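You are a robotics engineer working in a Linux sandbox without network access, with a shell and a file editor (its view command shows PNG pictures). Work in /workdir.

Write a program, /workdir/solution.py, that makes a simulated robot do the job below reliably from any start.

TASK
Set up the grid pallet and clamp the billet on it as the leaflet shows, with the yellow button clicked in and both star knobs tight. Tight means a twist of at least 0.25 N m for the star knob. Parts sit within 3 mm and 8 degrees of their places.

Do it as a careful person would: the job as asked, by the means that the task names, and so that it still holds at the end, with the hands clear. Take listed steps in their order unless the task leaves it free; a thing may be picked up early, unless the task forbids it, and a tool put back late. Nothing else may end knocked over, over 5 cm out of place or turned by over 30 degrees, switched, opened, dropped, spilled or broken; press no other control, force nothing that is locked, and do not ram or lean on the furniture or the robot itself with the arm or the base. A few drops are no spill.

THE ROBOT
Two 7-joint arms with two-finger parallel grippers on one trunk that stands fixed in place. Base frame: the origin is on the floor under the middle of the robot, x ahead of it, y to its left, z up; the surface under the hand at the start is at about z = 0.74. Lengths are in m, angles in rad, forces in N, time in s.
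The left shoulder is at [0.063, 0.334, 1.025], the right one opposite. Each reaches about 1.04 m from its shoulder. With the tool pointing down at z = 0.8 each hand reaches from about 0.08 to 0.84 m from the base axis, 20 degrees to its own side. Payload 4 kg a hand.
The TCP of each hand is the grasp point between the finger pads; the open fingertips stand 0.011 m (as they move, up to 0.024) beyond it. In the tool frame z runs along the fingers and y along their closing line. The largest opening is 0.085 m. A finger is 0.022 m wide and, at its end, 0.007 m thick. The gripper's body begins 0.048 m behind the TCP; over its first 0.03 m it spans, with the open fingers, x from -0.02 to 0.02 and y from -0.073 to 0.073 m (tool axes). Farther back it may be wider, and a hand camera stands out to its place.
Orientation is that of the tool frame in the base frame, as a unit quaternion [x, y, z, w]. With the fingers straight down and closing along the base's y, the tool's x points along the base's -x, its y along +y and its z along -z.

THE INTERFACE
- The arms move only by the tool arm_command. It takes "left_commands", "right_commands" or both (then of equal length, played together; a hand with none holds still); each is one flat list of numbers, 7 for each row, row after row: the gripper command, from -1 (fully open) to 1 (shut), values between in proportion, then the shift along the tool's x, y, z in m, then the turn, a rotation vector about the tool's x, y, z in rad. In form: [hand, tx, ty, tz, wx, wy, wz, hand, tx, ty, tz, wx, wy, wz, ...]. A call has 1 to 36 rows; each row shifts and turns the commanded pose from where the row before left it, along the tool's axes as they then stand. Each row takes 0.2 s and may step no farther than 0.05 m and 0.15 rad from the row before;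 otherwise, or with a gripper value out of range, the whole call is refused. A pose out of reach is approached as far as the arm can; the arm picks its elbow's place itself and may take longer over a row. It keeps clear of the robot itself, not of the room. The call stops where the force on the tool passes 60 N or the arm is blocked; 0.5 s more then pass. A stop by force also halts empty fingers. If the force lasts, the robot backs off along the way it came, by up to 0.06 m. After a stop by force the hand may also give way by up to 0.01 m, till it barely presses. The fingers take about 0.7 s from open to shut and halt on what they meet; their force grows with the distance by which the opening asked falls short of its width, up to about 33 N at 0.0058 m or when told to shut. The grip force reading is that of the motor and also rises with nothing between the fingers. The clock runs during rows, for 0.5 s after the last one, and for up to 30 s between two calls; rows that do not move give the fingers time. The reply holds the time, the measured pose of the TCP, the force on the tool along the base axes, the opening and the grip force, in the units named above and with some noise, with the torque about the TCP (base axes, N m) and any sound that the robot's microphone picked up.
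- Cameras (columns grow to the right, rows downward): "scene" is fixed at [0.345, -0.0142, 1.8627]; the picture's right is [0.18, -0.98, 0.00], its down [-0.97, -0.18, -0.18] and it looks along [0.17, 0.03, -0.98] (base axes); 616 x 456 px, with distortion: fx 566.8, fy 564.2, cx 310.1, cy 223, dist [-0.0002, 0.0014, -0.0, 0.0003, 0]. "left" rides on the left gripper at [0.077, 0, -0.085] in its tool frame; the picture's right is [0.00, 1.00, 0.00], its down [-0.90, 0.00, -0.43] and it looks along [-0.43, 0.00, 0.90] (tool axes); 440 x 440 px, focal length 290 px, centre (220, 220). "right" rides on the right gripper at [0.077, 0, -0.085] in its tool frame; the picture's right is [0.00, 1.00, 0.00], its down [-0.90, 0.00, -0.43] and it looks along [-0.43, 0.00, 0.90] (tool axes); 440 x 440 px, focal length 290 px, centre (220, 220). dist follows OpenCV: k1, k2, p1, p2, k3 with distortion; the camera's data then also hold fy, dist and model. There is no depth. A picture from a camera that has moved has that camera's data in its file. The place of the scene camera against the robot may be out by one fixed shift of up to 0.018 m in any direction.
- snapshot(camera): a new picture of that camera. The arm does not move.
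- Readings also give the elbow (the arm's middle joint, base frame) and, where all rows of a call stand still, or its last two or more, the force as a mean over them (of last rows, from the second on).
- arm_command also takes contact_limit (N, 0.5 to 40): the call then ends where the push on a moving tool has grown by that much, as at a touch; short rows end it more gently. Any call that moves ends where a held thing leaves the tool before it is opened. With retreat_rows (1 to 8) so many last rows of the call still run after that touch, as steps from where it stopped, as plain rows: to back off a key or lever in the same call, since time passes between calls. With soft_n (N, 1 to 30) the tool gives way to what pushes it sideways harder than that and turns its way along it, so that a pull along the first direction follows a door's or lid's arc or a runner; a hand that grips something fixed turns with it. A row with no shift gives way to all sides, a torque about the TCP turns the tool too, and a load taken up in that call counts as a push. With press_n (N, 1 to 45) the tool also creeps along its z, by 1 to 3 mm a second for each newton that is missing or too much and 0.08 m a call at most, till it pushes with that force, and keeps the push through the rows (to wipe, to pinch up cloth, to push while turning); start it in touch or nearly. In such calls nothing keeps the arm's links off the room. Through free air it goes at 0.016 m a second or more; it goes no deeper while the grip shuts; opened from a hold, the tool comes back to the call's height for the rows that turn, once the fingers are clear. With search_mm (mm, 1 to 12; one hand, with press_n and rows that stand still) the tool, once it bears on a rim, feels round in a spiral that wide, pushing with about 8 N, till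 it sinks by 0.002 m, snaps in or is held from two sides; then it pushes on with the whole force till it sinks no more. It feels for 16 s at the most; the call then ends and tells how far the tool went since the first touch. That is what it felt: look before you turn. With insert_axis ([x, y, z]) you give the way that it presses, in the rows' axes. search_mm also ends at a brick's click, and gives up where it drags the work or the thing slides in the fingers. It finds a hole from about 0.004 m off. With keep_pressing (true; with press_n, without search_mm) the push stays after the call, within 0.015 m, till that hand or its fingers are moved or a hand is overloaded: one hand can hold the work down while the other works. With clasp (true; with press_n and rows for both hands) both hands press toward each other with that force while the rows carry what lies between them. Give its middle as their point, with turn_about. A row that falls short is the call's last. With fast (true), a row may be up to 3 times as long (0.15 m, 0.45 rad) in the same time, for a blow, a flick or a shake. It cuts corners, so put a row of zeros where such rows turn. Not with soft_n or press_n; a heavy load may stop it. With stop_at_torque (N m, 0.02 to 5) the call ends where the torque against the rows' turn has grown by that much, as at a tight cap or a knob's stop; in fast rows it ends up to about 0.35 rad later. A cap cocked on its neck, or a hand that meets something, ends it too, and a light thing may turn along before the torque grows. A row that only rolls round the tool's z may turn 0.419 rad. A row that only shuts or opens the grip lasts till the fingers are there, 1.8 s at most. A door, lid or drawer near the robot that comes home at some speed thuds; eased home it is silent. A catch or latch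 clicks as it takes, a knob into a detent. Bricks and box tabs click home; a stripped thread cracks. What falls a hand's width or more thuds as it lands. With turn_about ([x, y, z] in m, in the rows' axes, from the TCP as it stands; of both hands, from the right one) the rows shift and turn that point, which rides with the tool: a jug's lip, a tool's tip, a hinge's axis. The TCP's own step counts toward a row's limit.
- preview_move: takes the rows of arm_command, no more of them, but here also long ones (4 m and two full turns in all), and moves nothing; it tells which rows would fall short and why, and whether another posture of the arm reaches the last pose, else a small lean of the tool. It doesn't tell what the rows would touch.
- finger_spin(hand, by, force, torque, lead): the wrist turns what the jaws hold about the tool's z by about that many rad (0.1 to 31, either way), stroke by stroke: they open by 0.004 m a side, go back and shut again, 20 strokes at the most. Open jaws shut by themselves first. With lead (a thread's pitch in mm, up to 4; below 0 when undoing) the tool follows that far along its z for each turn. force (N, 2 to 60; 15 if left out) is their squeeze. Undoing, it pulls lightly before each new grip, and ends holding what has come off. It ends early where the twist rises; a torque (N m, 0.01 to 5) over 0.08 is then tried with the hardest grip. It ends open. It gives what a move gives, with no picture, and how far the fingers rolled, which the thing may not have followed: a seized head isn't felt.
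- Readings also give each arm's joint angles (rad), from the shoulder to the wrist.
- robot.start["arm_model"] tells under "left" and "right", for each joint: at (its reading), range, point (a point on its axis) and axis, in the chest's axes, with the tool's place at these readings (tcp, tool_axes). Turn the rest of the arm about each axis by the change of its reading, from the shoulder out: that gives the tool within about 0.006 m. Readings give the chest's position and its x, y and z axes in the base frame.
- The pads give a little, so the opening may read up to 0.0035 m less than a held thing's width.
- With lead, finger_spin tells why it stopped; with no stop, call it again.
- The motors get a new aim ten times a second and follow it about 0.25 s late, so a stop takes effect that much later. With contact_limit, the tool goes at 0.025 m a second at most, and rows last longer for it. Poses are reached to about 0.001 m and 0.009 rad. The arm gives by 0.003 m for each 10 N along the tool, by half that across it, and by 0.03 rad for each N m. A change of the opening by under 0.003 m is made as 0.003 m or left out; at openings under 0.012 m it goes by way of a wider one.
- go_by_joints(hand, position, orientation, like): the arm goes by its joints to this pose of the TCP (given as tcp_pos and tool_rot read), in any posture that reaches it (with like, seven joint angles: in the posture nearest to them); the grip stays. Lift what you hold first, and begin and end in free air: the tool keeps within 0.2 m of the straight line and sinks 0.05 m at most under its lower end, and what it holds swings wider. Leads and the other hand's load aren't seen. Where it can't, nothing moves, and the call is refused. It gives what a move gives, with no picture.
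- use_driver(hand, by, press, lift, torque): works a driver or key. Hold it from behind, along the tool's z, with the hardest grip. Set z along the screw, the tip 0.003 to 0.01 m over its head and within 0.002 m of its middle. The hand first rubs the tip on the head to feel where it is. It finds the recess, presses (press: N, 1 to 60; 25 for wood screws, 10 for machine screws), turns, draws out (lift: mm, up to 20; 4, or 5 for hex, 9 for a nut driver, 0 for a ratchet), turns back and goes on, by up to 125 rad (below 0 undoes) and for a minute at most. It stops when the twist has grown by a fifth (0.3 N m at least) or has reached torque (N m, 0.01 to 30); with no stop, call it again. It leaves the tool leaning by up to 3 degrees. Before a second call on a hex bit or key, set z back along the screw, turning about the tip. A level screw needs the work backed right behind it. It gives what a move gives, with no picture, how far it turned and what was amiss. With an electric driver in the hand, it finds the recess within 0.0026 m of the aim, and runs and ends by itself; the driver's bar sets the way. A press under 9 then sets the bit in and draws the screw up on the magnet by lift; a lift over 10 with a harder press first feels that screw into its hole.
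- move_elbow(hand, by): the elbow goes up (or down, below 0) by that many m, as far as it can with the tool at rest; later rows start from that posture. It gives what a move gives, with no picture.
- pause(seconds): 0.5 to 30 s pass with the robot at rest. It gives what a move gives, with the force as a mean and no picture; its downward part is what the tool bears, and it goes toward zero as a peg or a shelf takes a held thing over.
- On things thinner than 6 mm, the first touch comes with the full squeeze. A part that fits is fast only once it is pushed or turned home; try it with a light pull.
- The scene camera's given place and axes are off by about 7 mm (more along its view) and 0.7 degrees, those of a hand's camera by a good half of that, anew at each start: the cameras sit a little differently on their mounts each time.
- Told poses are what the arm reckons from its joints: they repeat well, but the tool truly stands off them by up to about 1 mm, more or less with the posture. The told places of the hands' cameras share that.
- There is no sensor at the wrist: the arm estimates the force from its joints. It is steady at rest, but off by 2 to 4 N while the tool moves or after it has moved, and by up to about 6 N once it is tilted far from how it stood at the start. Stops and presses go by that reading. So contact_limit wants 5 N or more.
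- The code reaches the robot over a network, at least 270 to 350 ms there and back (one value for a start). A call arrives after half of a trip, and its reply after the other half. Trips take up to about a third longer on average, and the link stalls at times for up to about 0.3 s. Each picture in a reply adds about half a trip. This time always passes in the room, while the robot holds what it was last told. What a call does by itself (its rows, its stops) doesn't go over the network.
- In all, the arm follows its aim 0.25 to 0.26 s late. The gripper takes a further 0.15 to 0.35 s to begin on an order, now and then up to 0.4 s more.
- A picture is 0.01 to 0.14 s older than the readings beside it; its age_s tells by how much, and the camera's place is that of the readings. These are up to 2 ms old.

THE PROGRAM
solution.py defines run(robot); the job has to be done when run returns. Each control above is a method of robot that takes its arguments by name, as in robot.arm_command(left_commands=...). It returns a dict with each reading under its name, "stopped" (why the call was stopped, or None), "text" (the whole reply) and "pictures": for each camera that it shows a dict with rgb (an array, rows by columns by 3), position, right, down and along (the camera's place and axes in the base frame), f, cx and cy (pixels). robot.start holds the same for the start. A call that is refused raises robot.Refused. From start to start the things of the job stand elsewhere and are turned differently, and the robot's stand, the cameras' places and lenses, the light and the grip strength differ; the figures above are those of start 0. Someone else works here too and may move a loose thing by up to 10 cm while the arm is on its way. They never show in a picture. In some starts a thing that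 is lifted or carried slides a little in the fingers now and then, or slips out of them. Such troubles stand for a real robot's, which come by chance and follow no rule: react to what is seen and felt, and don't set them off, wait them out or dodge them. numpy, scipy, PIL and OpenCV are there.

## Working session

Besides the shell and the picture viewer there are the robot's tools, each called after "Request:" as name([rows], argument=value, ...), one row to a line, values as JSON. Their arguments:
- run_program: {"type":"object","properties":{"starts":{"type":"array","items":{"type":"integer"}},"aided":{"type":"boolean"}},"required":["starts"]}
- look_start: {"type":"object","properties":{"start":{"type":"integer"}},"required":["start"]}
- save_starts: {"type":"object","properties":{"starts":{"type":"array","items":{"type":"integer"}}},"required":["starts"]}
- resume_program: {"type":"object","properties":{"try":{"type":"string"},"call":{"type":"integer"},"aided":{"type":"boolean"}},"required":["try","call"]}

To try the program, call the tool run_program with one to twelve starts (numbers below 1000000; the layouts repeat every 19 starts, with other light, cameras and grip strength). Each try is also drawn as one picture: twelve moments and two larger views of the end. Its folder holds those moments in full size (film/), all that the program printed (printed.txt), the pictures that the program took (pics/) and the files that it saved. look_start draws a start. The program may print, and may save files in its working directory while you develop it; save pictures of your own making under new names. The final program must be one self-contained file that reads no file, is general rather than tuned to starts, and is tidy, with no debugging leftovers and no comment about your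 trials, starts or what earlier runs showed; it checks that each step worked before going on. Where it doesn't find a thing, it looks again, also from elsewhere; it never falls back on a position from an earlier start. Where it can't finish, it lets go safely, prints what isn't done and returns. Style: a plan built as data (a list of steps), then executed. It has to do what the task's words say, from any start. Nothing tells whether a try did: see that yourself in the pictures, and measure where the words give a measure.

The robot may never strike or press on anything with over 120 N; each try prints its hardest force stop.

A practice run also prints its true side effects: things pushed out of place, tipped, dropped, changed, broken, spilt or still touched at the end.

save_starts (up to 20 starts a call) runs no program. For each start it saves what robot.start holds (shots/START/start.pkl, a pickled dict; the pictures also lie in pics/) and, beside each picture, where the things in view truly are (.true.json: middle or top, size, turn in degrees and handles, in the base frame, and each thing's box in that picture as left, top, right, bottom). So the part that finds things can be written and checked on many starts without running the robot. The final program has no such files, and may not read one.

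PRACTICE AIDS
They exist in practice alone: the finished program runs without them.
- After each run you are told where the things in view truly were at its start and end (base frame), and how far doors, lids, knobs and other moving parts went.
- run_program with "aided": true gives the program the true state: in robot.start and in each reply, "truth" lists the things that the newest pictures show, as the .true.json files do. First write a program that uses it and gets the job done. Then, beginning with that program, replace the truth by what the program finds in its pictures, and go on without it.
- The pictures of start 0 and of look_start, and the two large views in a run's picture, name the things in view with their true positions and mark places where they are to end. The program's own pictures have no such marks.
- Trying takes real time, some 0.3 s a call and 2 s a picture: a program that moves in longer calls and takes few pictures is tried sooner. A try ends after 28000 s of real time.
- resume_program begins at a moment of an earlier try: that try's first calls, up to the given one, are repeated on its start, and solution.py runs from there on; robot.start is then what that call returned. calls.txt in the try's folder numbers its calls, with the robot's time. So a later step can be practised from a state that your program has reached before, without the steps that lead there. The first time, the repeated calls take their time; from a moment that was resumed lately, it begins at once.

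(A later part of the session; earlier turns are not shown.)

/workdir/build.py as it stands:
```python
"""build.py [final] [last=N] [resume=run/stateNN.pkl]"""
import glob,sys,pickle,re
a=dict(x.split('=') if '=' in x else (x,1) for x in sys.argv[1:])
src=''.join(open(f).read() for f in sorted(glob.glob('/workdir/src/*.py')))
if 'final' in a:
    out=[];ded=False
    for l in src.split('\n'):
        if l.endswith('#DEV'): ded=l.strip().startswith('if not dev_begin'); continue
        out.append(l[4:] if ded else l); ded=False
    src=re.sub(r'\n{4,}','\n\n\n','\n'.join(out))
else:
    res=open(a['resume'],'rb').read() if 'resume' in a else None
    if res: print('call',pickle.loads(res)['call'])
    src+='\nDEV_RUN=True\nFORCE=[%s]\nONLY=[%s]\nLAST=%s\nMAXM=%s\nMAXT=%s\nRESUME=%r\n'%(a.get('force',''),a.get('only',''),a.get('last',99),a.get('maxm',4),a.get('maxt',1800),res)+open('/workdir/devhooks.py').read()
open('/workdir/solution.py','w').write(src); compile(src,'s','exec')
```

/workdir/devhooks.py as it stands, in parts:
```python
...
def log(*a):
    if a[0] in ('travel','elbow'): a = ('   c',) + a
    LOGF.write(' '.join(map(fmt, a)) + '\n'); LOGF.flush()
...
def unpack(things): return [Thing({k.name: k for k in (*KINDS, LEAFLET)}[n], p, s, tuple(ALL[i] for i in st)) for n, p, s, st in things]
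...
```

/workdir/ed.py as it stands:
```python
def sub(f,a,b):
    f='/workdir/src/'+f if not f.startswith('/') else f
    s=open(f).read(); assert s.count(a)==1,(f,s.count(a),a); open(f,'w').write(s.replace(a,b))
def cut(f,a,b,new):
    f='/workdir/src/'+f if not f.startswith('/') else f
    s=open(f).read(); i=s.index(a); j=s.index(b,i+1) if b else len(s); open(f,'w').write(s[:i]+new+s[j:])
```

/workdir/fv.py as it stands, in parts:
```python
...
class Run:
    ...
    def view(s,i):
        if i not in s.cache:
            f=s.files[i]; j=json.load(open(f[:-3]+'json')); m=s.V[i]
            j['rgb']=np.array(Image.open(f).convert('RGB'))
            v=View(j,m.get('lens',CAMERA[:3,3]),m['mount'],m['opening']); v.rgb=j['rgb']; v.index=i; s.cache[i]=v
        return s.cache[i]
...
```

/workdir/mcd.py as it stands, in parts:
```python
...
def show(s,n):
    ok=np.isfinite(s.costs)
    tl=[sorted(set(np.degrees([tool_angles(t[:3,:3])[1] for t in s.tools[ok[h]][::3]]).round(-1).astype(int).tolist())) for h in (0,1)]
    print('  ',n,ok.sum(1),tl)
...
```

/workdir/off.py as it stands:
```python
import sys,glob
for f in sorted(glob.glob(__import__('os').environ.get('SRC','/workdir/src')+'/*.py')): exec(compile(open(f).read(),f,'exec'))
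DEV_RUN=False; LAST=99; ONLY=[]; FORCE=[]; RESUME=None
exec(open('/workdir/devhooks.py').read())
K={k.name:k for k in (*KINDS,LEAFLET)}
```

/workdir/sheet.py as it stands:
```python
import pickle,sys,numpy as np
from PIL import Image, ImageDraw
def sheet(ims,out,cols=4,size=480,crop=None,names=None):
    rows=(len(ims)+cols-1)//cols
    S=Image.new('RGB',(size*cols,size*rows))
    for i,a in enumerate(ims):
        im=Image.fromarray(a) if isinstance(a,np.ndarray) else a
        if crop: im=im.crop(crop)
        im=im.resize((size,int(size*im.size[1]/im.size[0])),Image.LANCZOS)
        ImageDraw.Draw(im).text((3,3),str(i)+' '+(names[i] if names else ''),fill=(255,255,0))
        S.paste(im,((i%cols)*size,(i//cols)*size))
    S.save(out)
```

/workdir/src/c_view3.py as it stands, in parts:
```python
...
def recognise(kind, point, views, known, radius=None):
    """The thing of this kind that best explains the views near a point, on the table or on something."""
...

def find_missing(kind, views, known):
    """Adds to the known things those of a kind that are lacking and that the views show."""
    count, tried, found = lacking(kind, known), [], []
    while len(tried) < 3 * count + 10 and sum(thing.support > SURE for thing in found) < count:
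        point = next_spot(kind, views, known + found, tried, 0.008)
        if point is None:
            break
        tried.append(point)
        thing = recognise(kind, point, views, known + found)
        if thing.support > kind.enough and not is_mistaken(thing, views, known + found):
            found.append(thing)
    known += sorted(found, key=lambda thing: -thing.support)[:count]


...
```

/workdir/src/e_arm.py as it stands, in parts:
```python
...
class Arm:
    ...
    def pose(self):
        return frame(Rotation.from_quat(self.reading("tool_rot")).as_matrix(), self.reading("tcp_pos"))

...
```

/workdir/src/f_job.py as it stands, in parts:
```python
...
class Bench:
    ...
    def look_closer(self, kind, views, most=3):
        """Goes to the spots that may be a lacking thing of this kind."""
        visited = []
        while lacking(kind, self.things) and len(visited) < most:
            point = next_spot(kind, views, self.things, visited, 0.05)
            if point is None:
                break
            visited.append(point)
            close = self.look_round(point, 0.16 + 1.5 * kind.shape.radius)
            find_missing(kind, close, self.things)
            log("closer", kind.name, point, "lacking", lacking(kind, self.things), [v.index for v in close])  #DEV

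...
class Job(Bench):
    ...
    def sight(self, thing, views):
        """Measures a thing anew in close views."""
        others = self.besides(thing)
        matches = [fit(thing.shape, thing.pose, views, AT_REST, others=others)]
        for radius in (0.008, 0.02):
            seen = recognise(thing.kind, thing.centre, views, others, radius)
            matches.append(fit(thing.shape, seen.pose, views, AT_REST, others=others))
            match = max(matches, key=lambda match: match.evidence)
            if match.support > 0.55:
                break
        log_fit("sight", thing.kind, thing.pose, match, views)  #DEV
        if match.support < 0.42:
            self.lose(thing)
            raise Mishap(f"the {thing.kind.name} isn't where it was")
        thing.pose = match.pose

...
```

View /workdir/v/a.png

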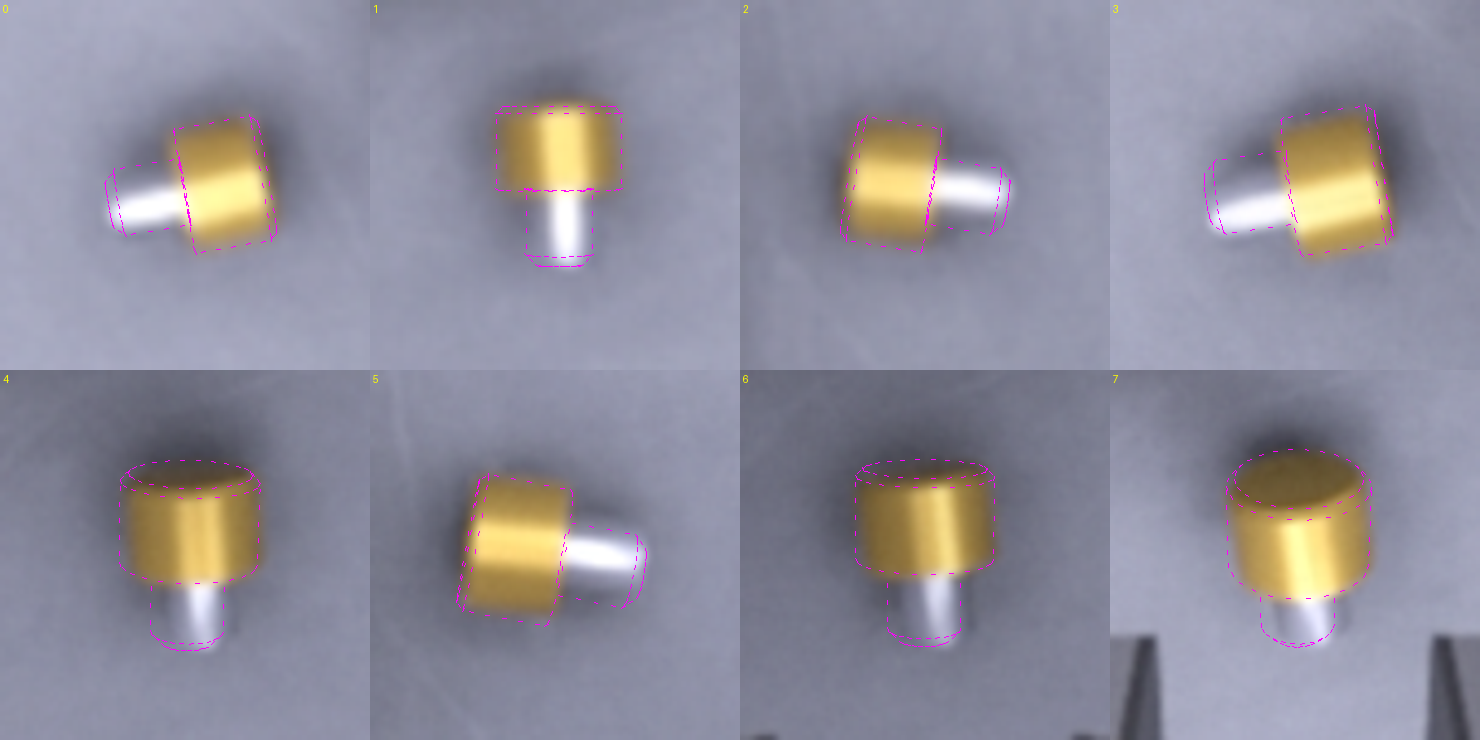

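```bash
cd /workdir; export OMP_NUM_THREADS=1 OPENBLAS_NUM_THREADS=1; python3 - <<'E'
import glob,re,collections
S=collections.defaultdict(list)
for d in sorted(glob.glob('runs/02[0-9]_*/log.txt')):
    L=open(d).read().split('\n')
    for i,l in enumerate(L):
        m=re.match(r' fit#\d+ sight (.*) s([\d.]+) d',l)
        if m: S[m[1]].append(float(m[2]))
for k,v in S.items(): v=sorted(v); print(k,len(v),v[:26])
E
cat > gh.py <<'E'
from fv import *
import off,re
for d in sorted(glob.glob('runs/02[0-9]_*/log.txt')):
    R=None; nfit=0
    for l in open(d):
        if l.startswith(' fit#'): nfit+=1
        m=re.match(r'closer (.*) \[(.*)\] lacking (\d) (\[.*\])',l)
        if m and m[3]!='0' and m[1]!='leaflet' and 'start79' not in d and 'start98' not in d:
            R=R or Run(d.split('/')[1]); idx=eval(m[4])
            if not idx: continue
            kind=K[m[1]]; p=np.array(m[2].split(),float)
            things=unpack(R.F[max(nfit-1,0)]['things'])
            things=[t for t in things if not (t.kind is kind and norm((t.centre-p)[:2])<0.03)]
            t=recognise(kind,p,[R.view(i) for i in idx],things)
            print(d.split('/')[1],m[1],p,'s%.2f'%t.support,'tilt %.0f'%np.degrees(np.arccos(t.pose[2,2].clip(-1,1))),flush=True)
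E
python3 gh.py
```

```text
rest pad 299 [0.03, 0.04, 0.06, 0.07, 0.26, 0.31, 0.33, 0.35, 0.35, 0.35, 0.36, 0.36, 0.37, 0.38, 0.42, 0.44, 0.5, 0.53, 0.53, 0.53, 0.55, 0.55, 0.56, 0.57, 0.57, 0.57]
stop pin 151 [0.7, 0.74, 0.74, 0.78, 0.79, 0.79, 0.8, 0.8, 0.81, 0.81, 0.81, 0.82, 0.82, 0.82, 0.82, 0.82, 0.82, 0.82, 0.82, 0.82, 0.83, 0.83, 0.83, 0.83, 0.83, 0.83]
heel post 122 [0.08, 0.61, 0.62, 0.62, 0.63, 0.65, 0.65, 0.65, 0.67, 0.68, 0.69, 0.69, 0.7, 0.7, 0.71, 0.71, 0.73, 0.74, 0.74, 0.75, 0.75, 0.76, 0.76, 0.76, 0.77, 0.77]
button 91 [0.57, 0.61, 0.62, 0.65, 0.66, 0.66, 0.66, 0.67, 0.68, 0.68, 0.69, 0.69, 0.69, 0.69, 0.7, 0.7, 0.7, 0.7, 0.71, 0.71, 0.71, 0.71, 0.71, 0.71, 0.71, 0.71]
billet 58 [0.38, 0.39, 0.39, 0.39, 0.61, 0.66, 0.67, 0.71, 0.8, 0.87, 0.87, 0.87, 0.89, 0.89, 0.9, 0.9, 0.9, 0.9, 0.9, 0.9, 0.9, 0.9, 0.9, 0.9, 0.9, 0.91]
side jaw 91 [0.62, 0.65, 0.66, 0.67, 0.68, 0.68, 0.69, 0.7, 0.7, 0.71, 0.71, 0.72, 0.72, 0.72, 0.72, 0.73, 0.74, 0.75, 0.75, 0.76, 0.77, 0.78, 0.78, 0.78, 0.78, 0.79]
strap clamp 106 [0.29, 0.44, 0.57, 0.57, 0.58, 0.58, 0.6, 0.6, 0.61, 0.61, 0.61, 0.62, 0.62, 0.63, 0.64, 0.64, 0.64, 0.64, 0.64, 0.65, 0.65, 0.65, 0.65, 0.65, 0.65, 0.66]
washer 99 [0.02, 0.86, 0.87, 0.88, 0.88, 0.88, 0.88, 0.88, 0.89, 0.89, 0.89, 0.89, 0.89, 0.89, 0.89, 0.89, 0.89, 0.89, 0.89, 0.89, 0.89, 0.9, 0.9, 0.9, 0.9, 0.9]
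star knob 94 [0.85, 0.85, 0.85, 0.86, 0.86, 0.86, 0.86, 0.86, 0.87, 0.87, 0.87, 0.87, 0.87, 0.87, 0.87, 0.87, 0.87, 0.88, 0.88, 0.88, 0.88, 0.88, 0.88, 0.88, 0.88, 0.88]
020_start1 washer [ 0.466 -0.37   0.749] s0.25 tilt 90
020_start1 washer [ 0.47  -0.444  0.749] s0.28 tilt 90
020_start1 washer [0.234 0.246 0.749] s0.21 tilt 90
020_start3 rest pad [0.758 0.154 0.755] s0.56 tilt 180
020_start3 rest pad [0.756 0.154 0.755] s0.56 tilt 180
020_start3 rest pad [0.756 0.152 0.755] s0.56 tilt 180
020_start3 rest pad [0.758 0.154 0.755] s0.54 tilt 180
020_start3 rest pad [0.758 0.152 0.755] s0.57 tilt 180
020_start3 rest pad [0.758 0.154 0.755] s0.58 tilt 180
020_start3 rest pad [0.758 0.154 0.755] s0.54 tilt 180
021_start15 rest pad [0.686 0.082 0.755] s0.58 tilt 0
021_start15 rest pad [0.688 0.08  0.755] s0.58 tilt 0
021_start15 rest pad [0.684 0.08  0.755] s0.57 tilt 0
021_start15 rest pad [ 0.48  -0.042  0.755] s0.18 tilt 90
021_start15 rest pad [ 0.56  -0.066  0.755] s0.28 tilt 68
021_start15 rest pad [0.688 0.08  0.755] s0.55 tilt 0
021_start15 rest pad [0.684 0.078 0.755] s0.58 tilt 0
021_start15 rest pad [ 0.48  -0.042  0.755] s0.21 tilt 90
021_start15 rest pad [0.684 0.078 0.755] s0.56 tilt 0
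021_start15 rest pad [ 0.48  -0.044  0.755] s0.18 tilt 90
021_start3 rest pad [0.756 0.154 0.755] s0.56 tilt 180
023_start0 button [ 0.626 -0.18   0.755] s0.47 tilt 90
023_start0 button [ 0.422 -0.004  0.755] s0.08 tilt 65
024_start39 washer [ 0.222 -0.182  0.749] s0.10 tilt 90
024_start39 washer [ 0.272 -0.264  0.749] s0.16 tilt 90
024_start39 washer [ 0.224 -0.122  0.749] s0.11 tilt 90
028_start58 washer [0.316 0.136 0.749] s0.00 tilt 0
028_start58 washer [0.622 0.182 0.749] s0.24 tilt 90
028_start58 washer [ 0.468 -0.37   0.749] s0.33 tilt 90
029_start61 rest pad [0.59  0.13  0.755] s0.48 tilt 90
029_start61 rest pad [ 0.586 -0.15   0.755] s0.27 tilt 68
029_start61 rest pad [0.59  0.13  0.755] s0.46 tilt 90
029_start61 rest pad [0.59  0.13  0.755] s0.49 tilt 90
029_start61 rest pad [0.59  0.13  0.755] s0.46 tilt 90
029_start61 rest pad [0.59  0.13  0.755] s0.46 tilt 90
029_start61 rest pad [0.59  0.13  0.755] s0.45 tilt 90
029_start61 rest pad [0.59  0.13  0.755] s0.44 tilt 90
029_start61 rest pad [0.59  0.13  0.755] s0.48 tilt 90
```

```bash
cd /workdir; export OMP_NUM_THREADS=1 OPENBLAS_NUM_THREADS=1; python3 - <<'E'
from ed import *
f='c_view3.py'
sub(f,'''def find_missing(kind, views, known):
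    """Adds to the known things those of a kind that are lacking and that the views show."""''','''def find_missing(kind, views, known, slack=0.0):
    """Adds to the known things those of a kind that are lacking and that the views show."""''')
sub(f,"thing.support > kind.enough and","thing.support > kind.enough - slack and")
f='f_job.py'
sub(f,'''        """Goes to the spots that may be a lacking thing of this kind."""''','''        """Goes to the spots that may be a lacking thing of this kind; from close by, a weaker match will do."""''')
sub(f,"find_missing(kind, close, self.things)","find_missing(kind, close, self.things, slack=0.1)")
sub(f,"if match.support < 0.42:","if match.support < 0.39:")
E
grep -vE '^   c' runs/029_start72/log.txt | sed -n '/STEP 13 /,/STEP 15 /p' | cut -c1-170;  grep -vE '^   c' runs/029_start62/log.txt | sed -n '/STEP 16 /,/STEP 17 /p' | cut -c1-170 | head -12; sed -n '/STEP 2 /,/STEP 3 /p' runs/028_start55/log.txt | grep -v travel | cut -c1-220 | sed -n '12,60p'
```

```text
STEP 13 mount the side jaw on C1 and E1 call 362 real 1098
HOP c362 side jaw C1 and E1 right stop cost 8.3 from [ 0.735 -0.544  0.755] [-49.   2.   0.] to [0.527 0.041 0.751] [-60.  46.   0.] w84
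 fit#102 sight side jaw s0.79 d [ 0.4  0.5 -1.1] r [-0.2 -0.3 -0. ]
 fit#103 held side jaw s0.75 d [0.  0.1 0.5] r [-0.   0.6 -0.1]
HOP c381 side jaw C1 and E1 left last cost 3.7 from [0.532 0.032 0.754] [-60. -14.   0.] to [ 0.589 -0.161  0.764] [ 6. 20.  0.] w84
 fit#104 sight side jaw s0.90 d [-1.3 -0.3 -0.8] r [ 0.1 -0.   0.5]
 fit#105 held side jaw s0.79 d [-1.   0.   0.1] r [-0.1 -1.1  0.1]
 fit#106 pallet pallet s0.88 d [ 1.4 -0.4 -1. ] r [-0.3  0.1 -0. ]
 fit#107 held side jaw s0.77 d [-0.4 -0.   0.2] r [-0.  -0.6 -0. ]
 fit#108 pallet pallet s0.87 d [-0.1  0.4 -0.2] r [-0. -0. -0.]
seated at [-0.786 -0.085 10.221]
seated at [-1.186 -0.085  8.521]
seated at [-0.286  0.915 -0.579]
 fit#109 pallet pallet s0.69 d [ 0.1 -0.2  0.2] r [-0.1 -0.  -0. ]
 fit#110 placed e-12 side jaw s0.41 d [-1.3  1.6 -0.1] r [-0.   0.  -0.5]
 fit#111 pallet pallet s0.91 d [-1.  -0.7  0.1] r [-0.1  0.2 -0. ]
 fit#112 placed e488 side jaw s0.85 d [0.  5.3 9.7] r [ 0.  -0.  -0.4]
 fit#113 placed e549 side jaw s0.90 d [-1.3  5.  11.3] r [-1.1  4.3 -0.4]
MISHAP the side jaw doesn't sit right
HOP c415 side jaw C1 and E1 right last cost 3.2 from [ 0.596 -0.156  0.782] [ 6.  0. -0.] to [ 0.589 -0.162  0.764] [ 6. -0. -0.] w84
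 fit#114 sight side jaw s0.87 d [-0.4  2.5  2.3] r [ 0.1  1.6 -0. ]
 fit#115 held side jaw s0.72 d [-0.6  0.1  0.5] r [-0.  -1.4 -0.1]
 fit#116 pallet pallet s0.91 d [-0.1  2.5  0.9] r [-0.  -0.2  0.1]
 fit#117 held side jaw s0.73 d [-0.1  0.   0.1] r [-0.  -0.2 -0. ]
 fit#118 pallet pallet s0.91 d [-0.2  0.1 -0. ] r [-0. -0.  0.]
seated at [ 0.598 -0.095 10.97 ]
seated at [ 0.598  0.105 10.77 ]
seated at [ 0.698 -2.295  0.07 ]
 fit#119 pallet pallet s0.92 d [ 0.2  0.1 -0.1] r [-0. -0. -0.]
 fit#120 placed e115 side jaw s0.88 d [ 0.5 -0.3 -0.1] r [0. 0. 0.]
STEP 14 inspect the billet on the pads call 439 real 1377
 fit#121 pallet pallet s0.95 d [ 0.6 -0.3  0.3] r [-0.1  0.3 -0. ]
 fit#122 placed e79 billet s0.58 d [-0.7  0.4  1. ] r [-0.   0.   0.5]
 fit#123 placed e201 side jaw s0.87 d [ 0.6 -0.3 -0.5] r [ 0.  0. -0.]
 fit#124 placed e36 stop pin s0.78 d [0.2 0.5 0.1] r [ 0.   0.  -0.1]
 fit#125 placed e31 stop pin s0.77 d [-0.2  0.2 -0.1] r [-0.   0.  -3.8]
 fit#126 placed e38 stop pin s0.80 d [-0.4 -0.6  0.1] r [-0.   0.   0.2]
 fit#127 placed e32 button s0.79 d [-0.4  0.2 -0.5] r [-0.  -0.   0.9]
 fit#128 placed e-4 rest pad s0.00 d [0. 0. 0.] r [ 0.  0. -0.]
 fit#129 placed e-4 rest pad s0.00 d [0. 0. 0.] r [-0. -0. -0.]
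 fit#130 placed e-4 rest pad s0.00 d [0. 0. 0.] r [-0. -0. -0.]
 fit#131 placed e-4 rest pad s0.00 d [0. 0. 0.] r [-0. -0.  0.]
 fit#132 placed e55 heel post s0.85 d [-0.4 -0.6 -0. ] r [ 0.   0.  -4.2]
 fit#133 placed e61 heel post s0.87 d [-0.4  0.2 -0.1] r [ 0.  -0.   3.8]
STEP 15 mount the strap clamp on B3 call 446 real 1393
STEP 16 mount the strap clamp on F3 call 358 real 1131
HOP c358 strap clamp F3 right last cost 3.2 from [0.394 0.099 0.746] [43. -0. -0.] to [ 0.456 -0.018  0.799] [-85.  -0.   0.] w24
 fit#123 sight strap clamp s0.44 d [  5.3 -20.1   4.3] r [-66.3 -62.6  -0.5]
MISHAP the strap clamp lies otherwise than it seemed
HOP c366 strap clamp F3 right last cost 10.6 from [0.399 0.079 0.75 ] [-47.  51.   0.] to [ 0.456 -0.018  0.799] [-175.  -40.   -0.] w77
 fit#124 sight strap clamp s0.80 d [-2.9 -9.2 -4.4] r [65.9 62.7  0.5]
MISHAP the strap clamp lies otherwise than it seemed
HOP c371 strap clamp F3 left last cost 3.2 from [0.396 0.07  0.746] [44. -0. -0.] to [ 0.456 -0.018  0.799] [-85.  -0.   0.] w24
 fit#125 sight strap clamp s0.58 d [1.1 0.2 0.1] r [ 0.2 -0.3 -0.3]
 fit#126 held strap clamp s0.86 d [-1.  -0.   0.4] r [0.  0.  0.1]
 fit#127 pallet pallet s0.94 d [-0.1 -0.1  0.4] r [-0.1  0.   0. ]
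 fit#128 held strap clamp s0.84 d [-0.2  0.1  0.3] r [ 0.  -0.3 -0.1]
 fit#15 held rest pad s0.65 d [ 0.5 -0.1  0.2] r [-0.  -0.5 -0. ]
 fit#16 pallet pallet s0.95 d [-0.1  0.2  0.2] r [-0.1  0.  -0.1]
   c86 t188 r n5 {'contact_limit': 7} err [-0.2  0.1 -1. ] [ 2 -3 -3] F [ 0. -0.  2.] w18.2 q [ 0.3  0.8 -0.1  1.4  0.4  0.5 -0.6] 
 fit#17 held rest pad s0.63 d [-0.1  0.1  0.1] r [-0. -0. -0.]
 fit#18 pallet pallet s0.94 d [-0.1  0.2 -0.1] r [ 0. -0. -0.]
   c88 t189 r n1 {'contact_limit': 8} err [0.3 0.  0.6] [ 0 -4 -3] F [ 1. -0.  2.] w18.2 q [ 0.3  0.8 -0.1  1.4  0.4  0.5 -0.6] 
   c89 t192 r n8 {'contact_limit': 6} err [ 1.  -0.3  5.3] [ 1 -6 -3] F [3. 0. 2.] w18.2 q [ 0.3  0.9 -0.1  1.4  0.4  0.5 -0.6] row 8 (right hand): touch
seated at [ 0.981 -0.299  3.841]
   c90 t193 r n4 {'contact_limit': 12} err [ 0.9 -0.2  5.3] [-2 -6 -1] F [ 0. -1.  9.] w18.2 q [ 0.3  0.9 -0.1  1.4  0.4  0.5 -0.6] 
seated at [ 0.981 -0.199  3.841]
   c91 t210 r n3 {'press_n': 8, 'search_mm': 3} err [-0.9 -1.2  0. ] [ 22 -33 -19] F [ 6. -1.  7.] w17.5 q [ 0.3  0.9 -0.   1.5  0.4  0.4 -0.6] the right tool went since the first touch: [-0.001, -0.0008, 0.0]
seated at [ 0.081 -1.399  3.841]
   c92 t212 r n3 {'contact_limit': 12} err [-2.6 -1.4 -7.6] [-5  4 16] F [ 5. -2. -2.] w17.5 q [ 0.3  0.8 -0.   1.5  0.4  0.4 -0.6] 
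   c93 t213 r n1  err [-0.9 -0.4  1. ] [ 1  7 -2] F [-1. -1. -0.] w17.5 q [ 0.3  0.8 -0.1  1.4  0.3  0.6 -0.6] 
 fit#19 held rest pad s0.59 d [0.7 0.1 0.2] r [-0.  -0.3 -0. ]
 fit#20 pallet pallet s0.95 d [-0.2 -0.  -0.4] r [0. 0. 0.]
   c95 t215 r n2 {'contact_limit': 8} err [-0.4  0.5  1.4] [-2 10 -2] F [-1.  1.  1.] w17.5 q [ 0.3  0.8 -0.1  1.4  0.3  0.5 -0.6] 
   c96 t216 r n1  err [-0.2  0.4  1.3] [-1  8 -2] F [-1.  1.  2.] w17.5 q [ 0.3  0.8 -0.1  1.4  0.3  0.5 -0.6] 
   c97 t217 r n8 {'contact_limit': 6} err [-0.4 -0.3 15.8] [-4 11 -2] F [-2.  0.  2.] w17.5 q [ 0.3  0.8 -0.1  1.4  0.3  0.5 -0.6] row 4 (right hand): touch
seated at [-0.352 -0.327 14.346]
   c98 t220 r n11 {'contact_limit': 12} err [ 1.4 -0.8  6.2] [-4  5 -3] F [-0. -2.  7.] w17.5 q [ 0.3  0.9 -0.1  1.4  0.3  0.5 -0.6] 
seated at [ 1.248 -0.627  4.746]
   c99 t237 r n3 {'press_n': 8, 'search_mm': 3} err [ 1.8 -0.1 -0.6] [ 5 14 -2] F [0. 1. 8.] w17.5 q [ 0.3  0.9 -0.1  1.4  0.3  0.5 -0.6] the right tool went since the first touch: [0.0018, -0.0001, -0.0007]
seated at [ 3.048 -0.727  4.146]
   c100 t239 r n3 {'contact_limit': 12} err [-0.6 -0.2 -6.5] [ 0  2 -2] F [ 1.  3. -1.] w17.5 q [ 0.3  0.9 -0.1  1.4  0.3  0.6 -0.6] 
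   c101 t240 r n1  err [-2.2 -2.2  0.9] [-5  6 -1] F [-0.  0. -1.] w17.5 q [ 0.3  0.8 -0.1  1.4  0.3  0.5 -0.6] 
 fit#21 held rest pad s0.60 d [-0.6 -0.2 -0.1] r [-0.   0.5 -0. ]
 fit#22 pallet pallet s0.94 d [ 0.3 -0.1  0.4] r [ 0. -0. -0.]
   c103 t242 r n1 {'contact_limit': 8} err [-0.2 -1.4  1.1] [-8  1 -2] F [-0.  1.  2.] w17.5 q [ 0.3  0.8 -0.1  1.4  0.3  0.5 -0.6] 
   c104 t243 r n1  err [ 0.4 -0.5  0.2] [-8  1 -2] F [ 1. -0.  1.] w17.5 q [ 0.3  0.9 -0.1  1.4  0.3  0.5 -0.6] 
   c105 t244 r n1  err [ 0.1 -0.4  0.5] [-9 -1 -2] F [ 3. -0.  1.] w17.5 q [ 0.3  0.9 -0.1  1.4  0.3  0.5 -0.6] 
   c106 t246 r n8 {'contact_limit': 6} err [ 0.6 -0.3  5.1] [-8 -5 -2] F [ 4. -2.  2.] w17.5 q [ 0.3  0.9 -0.1  1.4  0.3  0.5 -0.6] row 8 (right hand): touch
seated at [ 0.569 -0.315  3.58 ]
   c107 t248 r n4 {'contact_limit': 12} err [ 0.7 -0.3  5. ] [-3 -1 -3] F [ 2. -2.  8.] w17.5 q [ 0.3  0.9 -0.1  1.4  0.3  0.5 -0.6] 
seated at [ 0.669 -0.415  3.48 ]
   c108 t256 r n3 {'press_n': 8, 'search_mm': 3} err [1.1 0.6 0.1] [-4 20  0] F [ 2. -1.  1.] w17.5 q [ 0.3  0.9 -0.1  1.4  0.3  0.6 -0.6] the right tool went since the first touch: [0.001, 0.0008, 0.0001] | row 3 (right
seated at [1.769 0.185 3.58 ]
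   c109 t257 r n3 {'contact_limit': 12} err [ 1.1 -0.1 -0.2] [0 0 0] F [-0.  1. -2.] w17.5 q [ 0.3  0.9 -0.1  1.4  0.3  0.6 -0.6] 
   c110 t258 r n1  err [ 0.3  0.2 -0.2] [-1 -1 -1] F [-1.  0. -1.] w17.5 q [ 0.3  0.8 -0.1  1.4  0.3  0.5 -0.6] 
MISHAP the rest pad doesn't go in
   c111 t260 r n4 {'contact_limit': 12} err [ 0.3 -0.2  0.6] [-2  1 -1] F [-1. -0. -2.] w17.5 q [ 0.3  0.8 -0.1  1.4  0.3  0.6 -0.5] 
   c112 t263 r n10  err [ 0.3  0.2 -0.5] [-1 -3  6] F [-2. -0. -1.] w17.5 q [ 0.6  1.2 -0.2  0.6  0.2  1.  -0.1] 
 fit#23 held rest pad s0.65 d [-0.2  0.2 -0.1] r [ 0.  -0.1  0. ]
   c114 t267 r n11 {'contact_limit': 6} err [0.5 0.6 5.3] [-1  0  4] F [-1.  0.  2.] w17.5 q [ 0.6  1.2 -0.2  0.6  0.2  0.9 -0.1] row 11 (right hand): touch
   c115 t268 r n1  err [ 0.1 -0.2 -0.1] [-1  0  4] F [0. 1. 0.] w26.4 q [ 0.6  1.2 -0.2  0.6  0.2  0.9 -0.1] 
   c116 t270 r n2  err [ 0.4 -0.5 -0.6] [-1  0  4] F [0. 2. 0.] w26.4 q [ 0.6  1.2 -0.2  0.6  0.2  1.  -0.1] 
   c117 t273 r n11 {'contact_limit': 20} err [-0.6 -0.5  0.6] [-1  0  4] F [-2.  0. -1.] w26.4 q [ 0.6  1.2 -0.2  0.6  0.2  1.1 -0.1] 
HOP c117 rest pad C2 right last cost 7.6 from [0.762 0.07  0.755] [30. 20. -0.] to [ 0.689 -0.125  0.764] [124.  20.  -0.] w19
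   c118 t278 r n4  err [-0.   0.5  0.2] [-5 -3  1] F [-1. -2. -0.] w26.4 q [ 0.6  1.  -0.2  1.   0.2  0.7 -0.2] 
```

```bash
cd /workdir; export OMP_NUM_THREADS=1; python3 build.py final && python3 lint.py; awk 'length>120' solution.py; python3 build.py maxm=16 maxt=7000; df -h /workdir | tail -1
```

```text
unused top {'run'}
unused member Paint sides
unused member Job click
unused member Job tighten
unused member Job inspect
stored only set()
/dev/vda        252G  5.0G   77G   7% /
```

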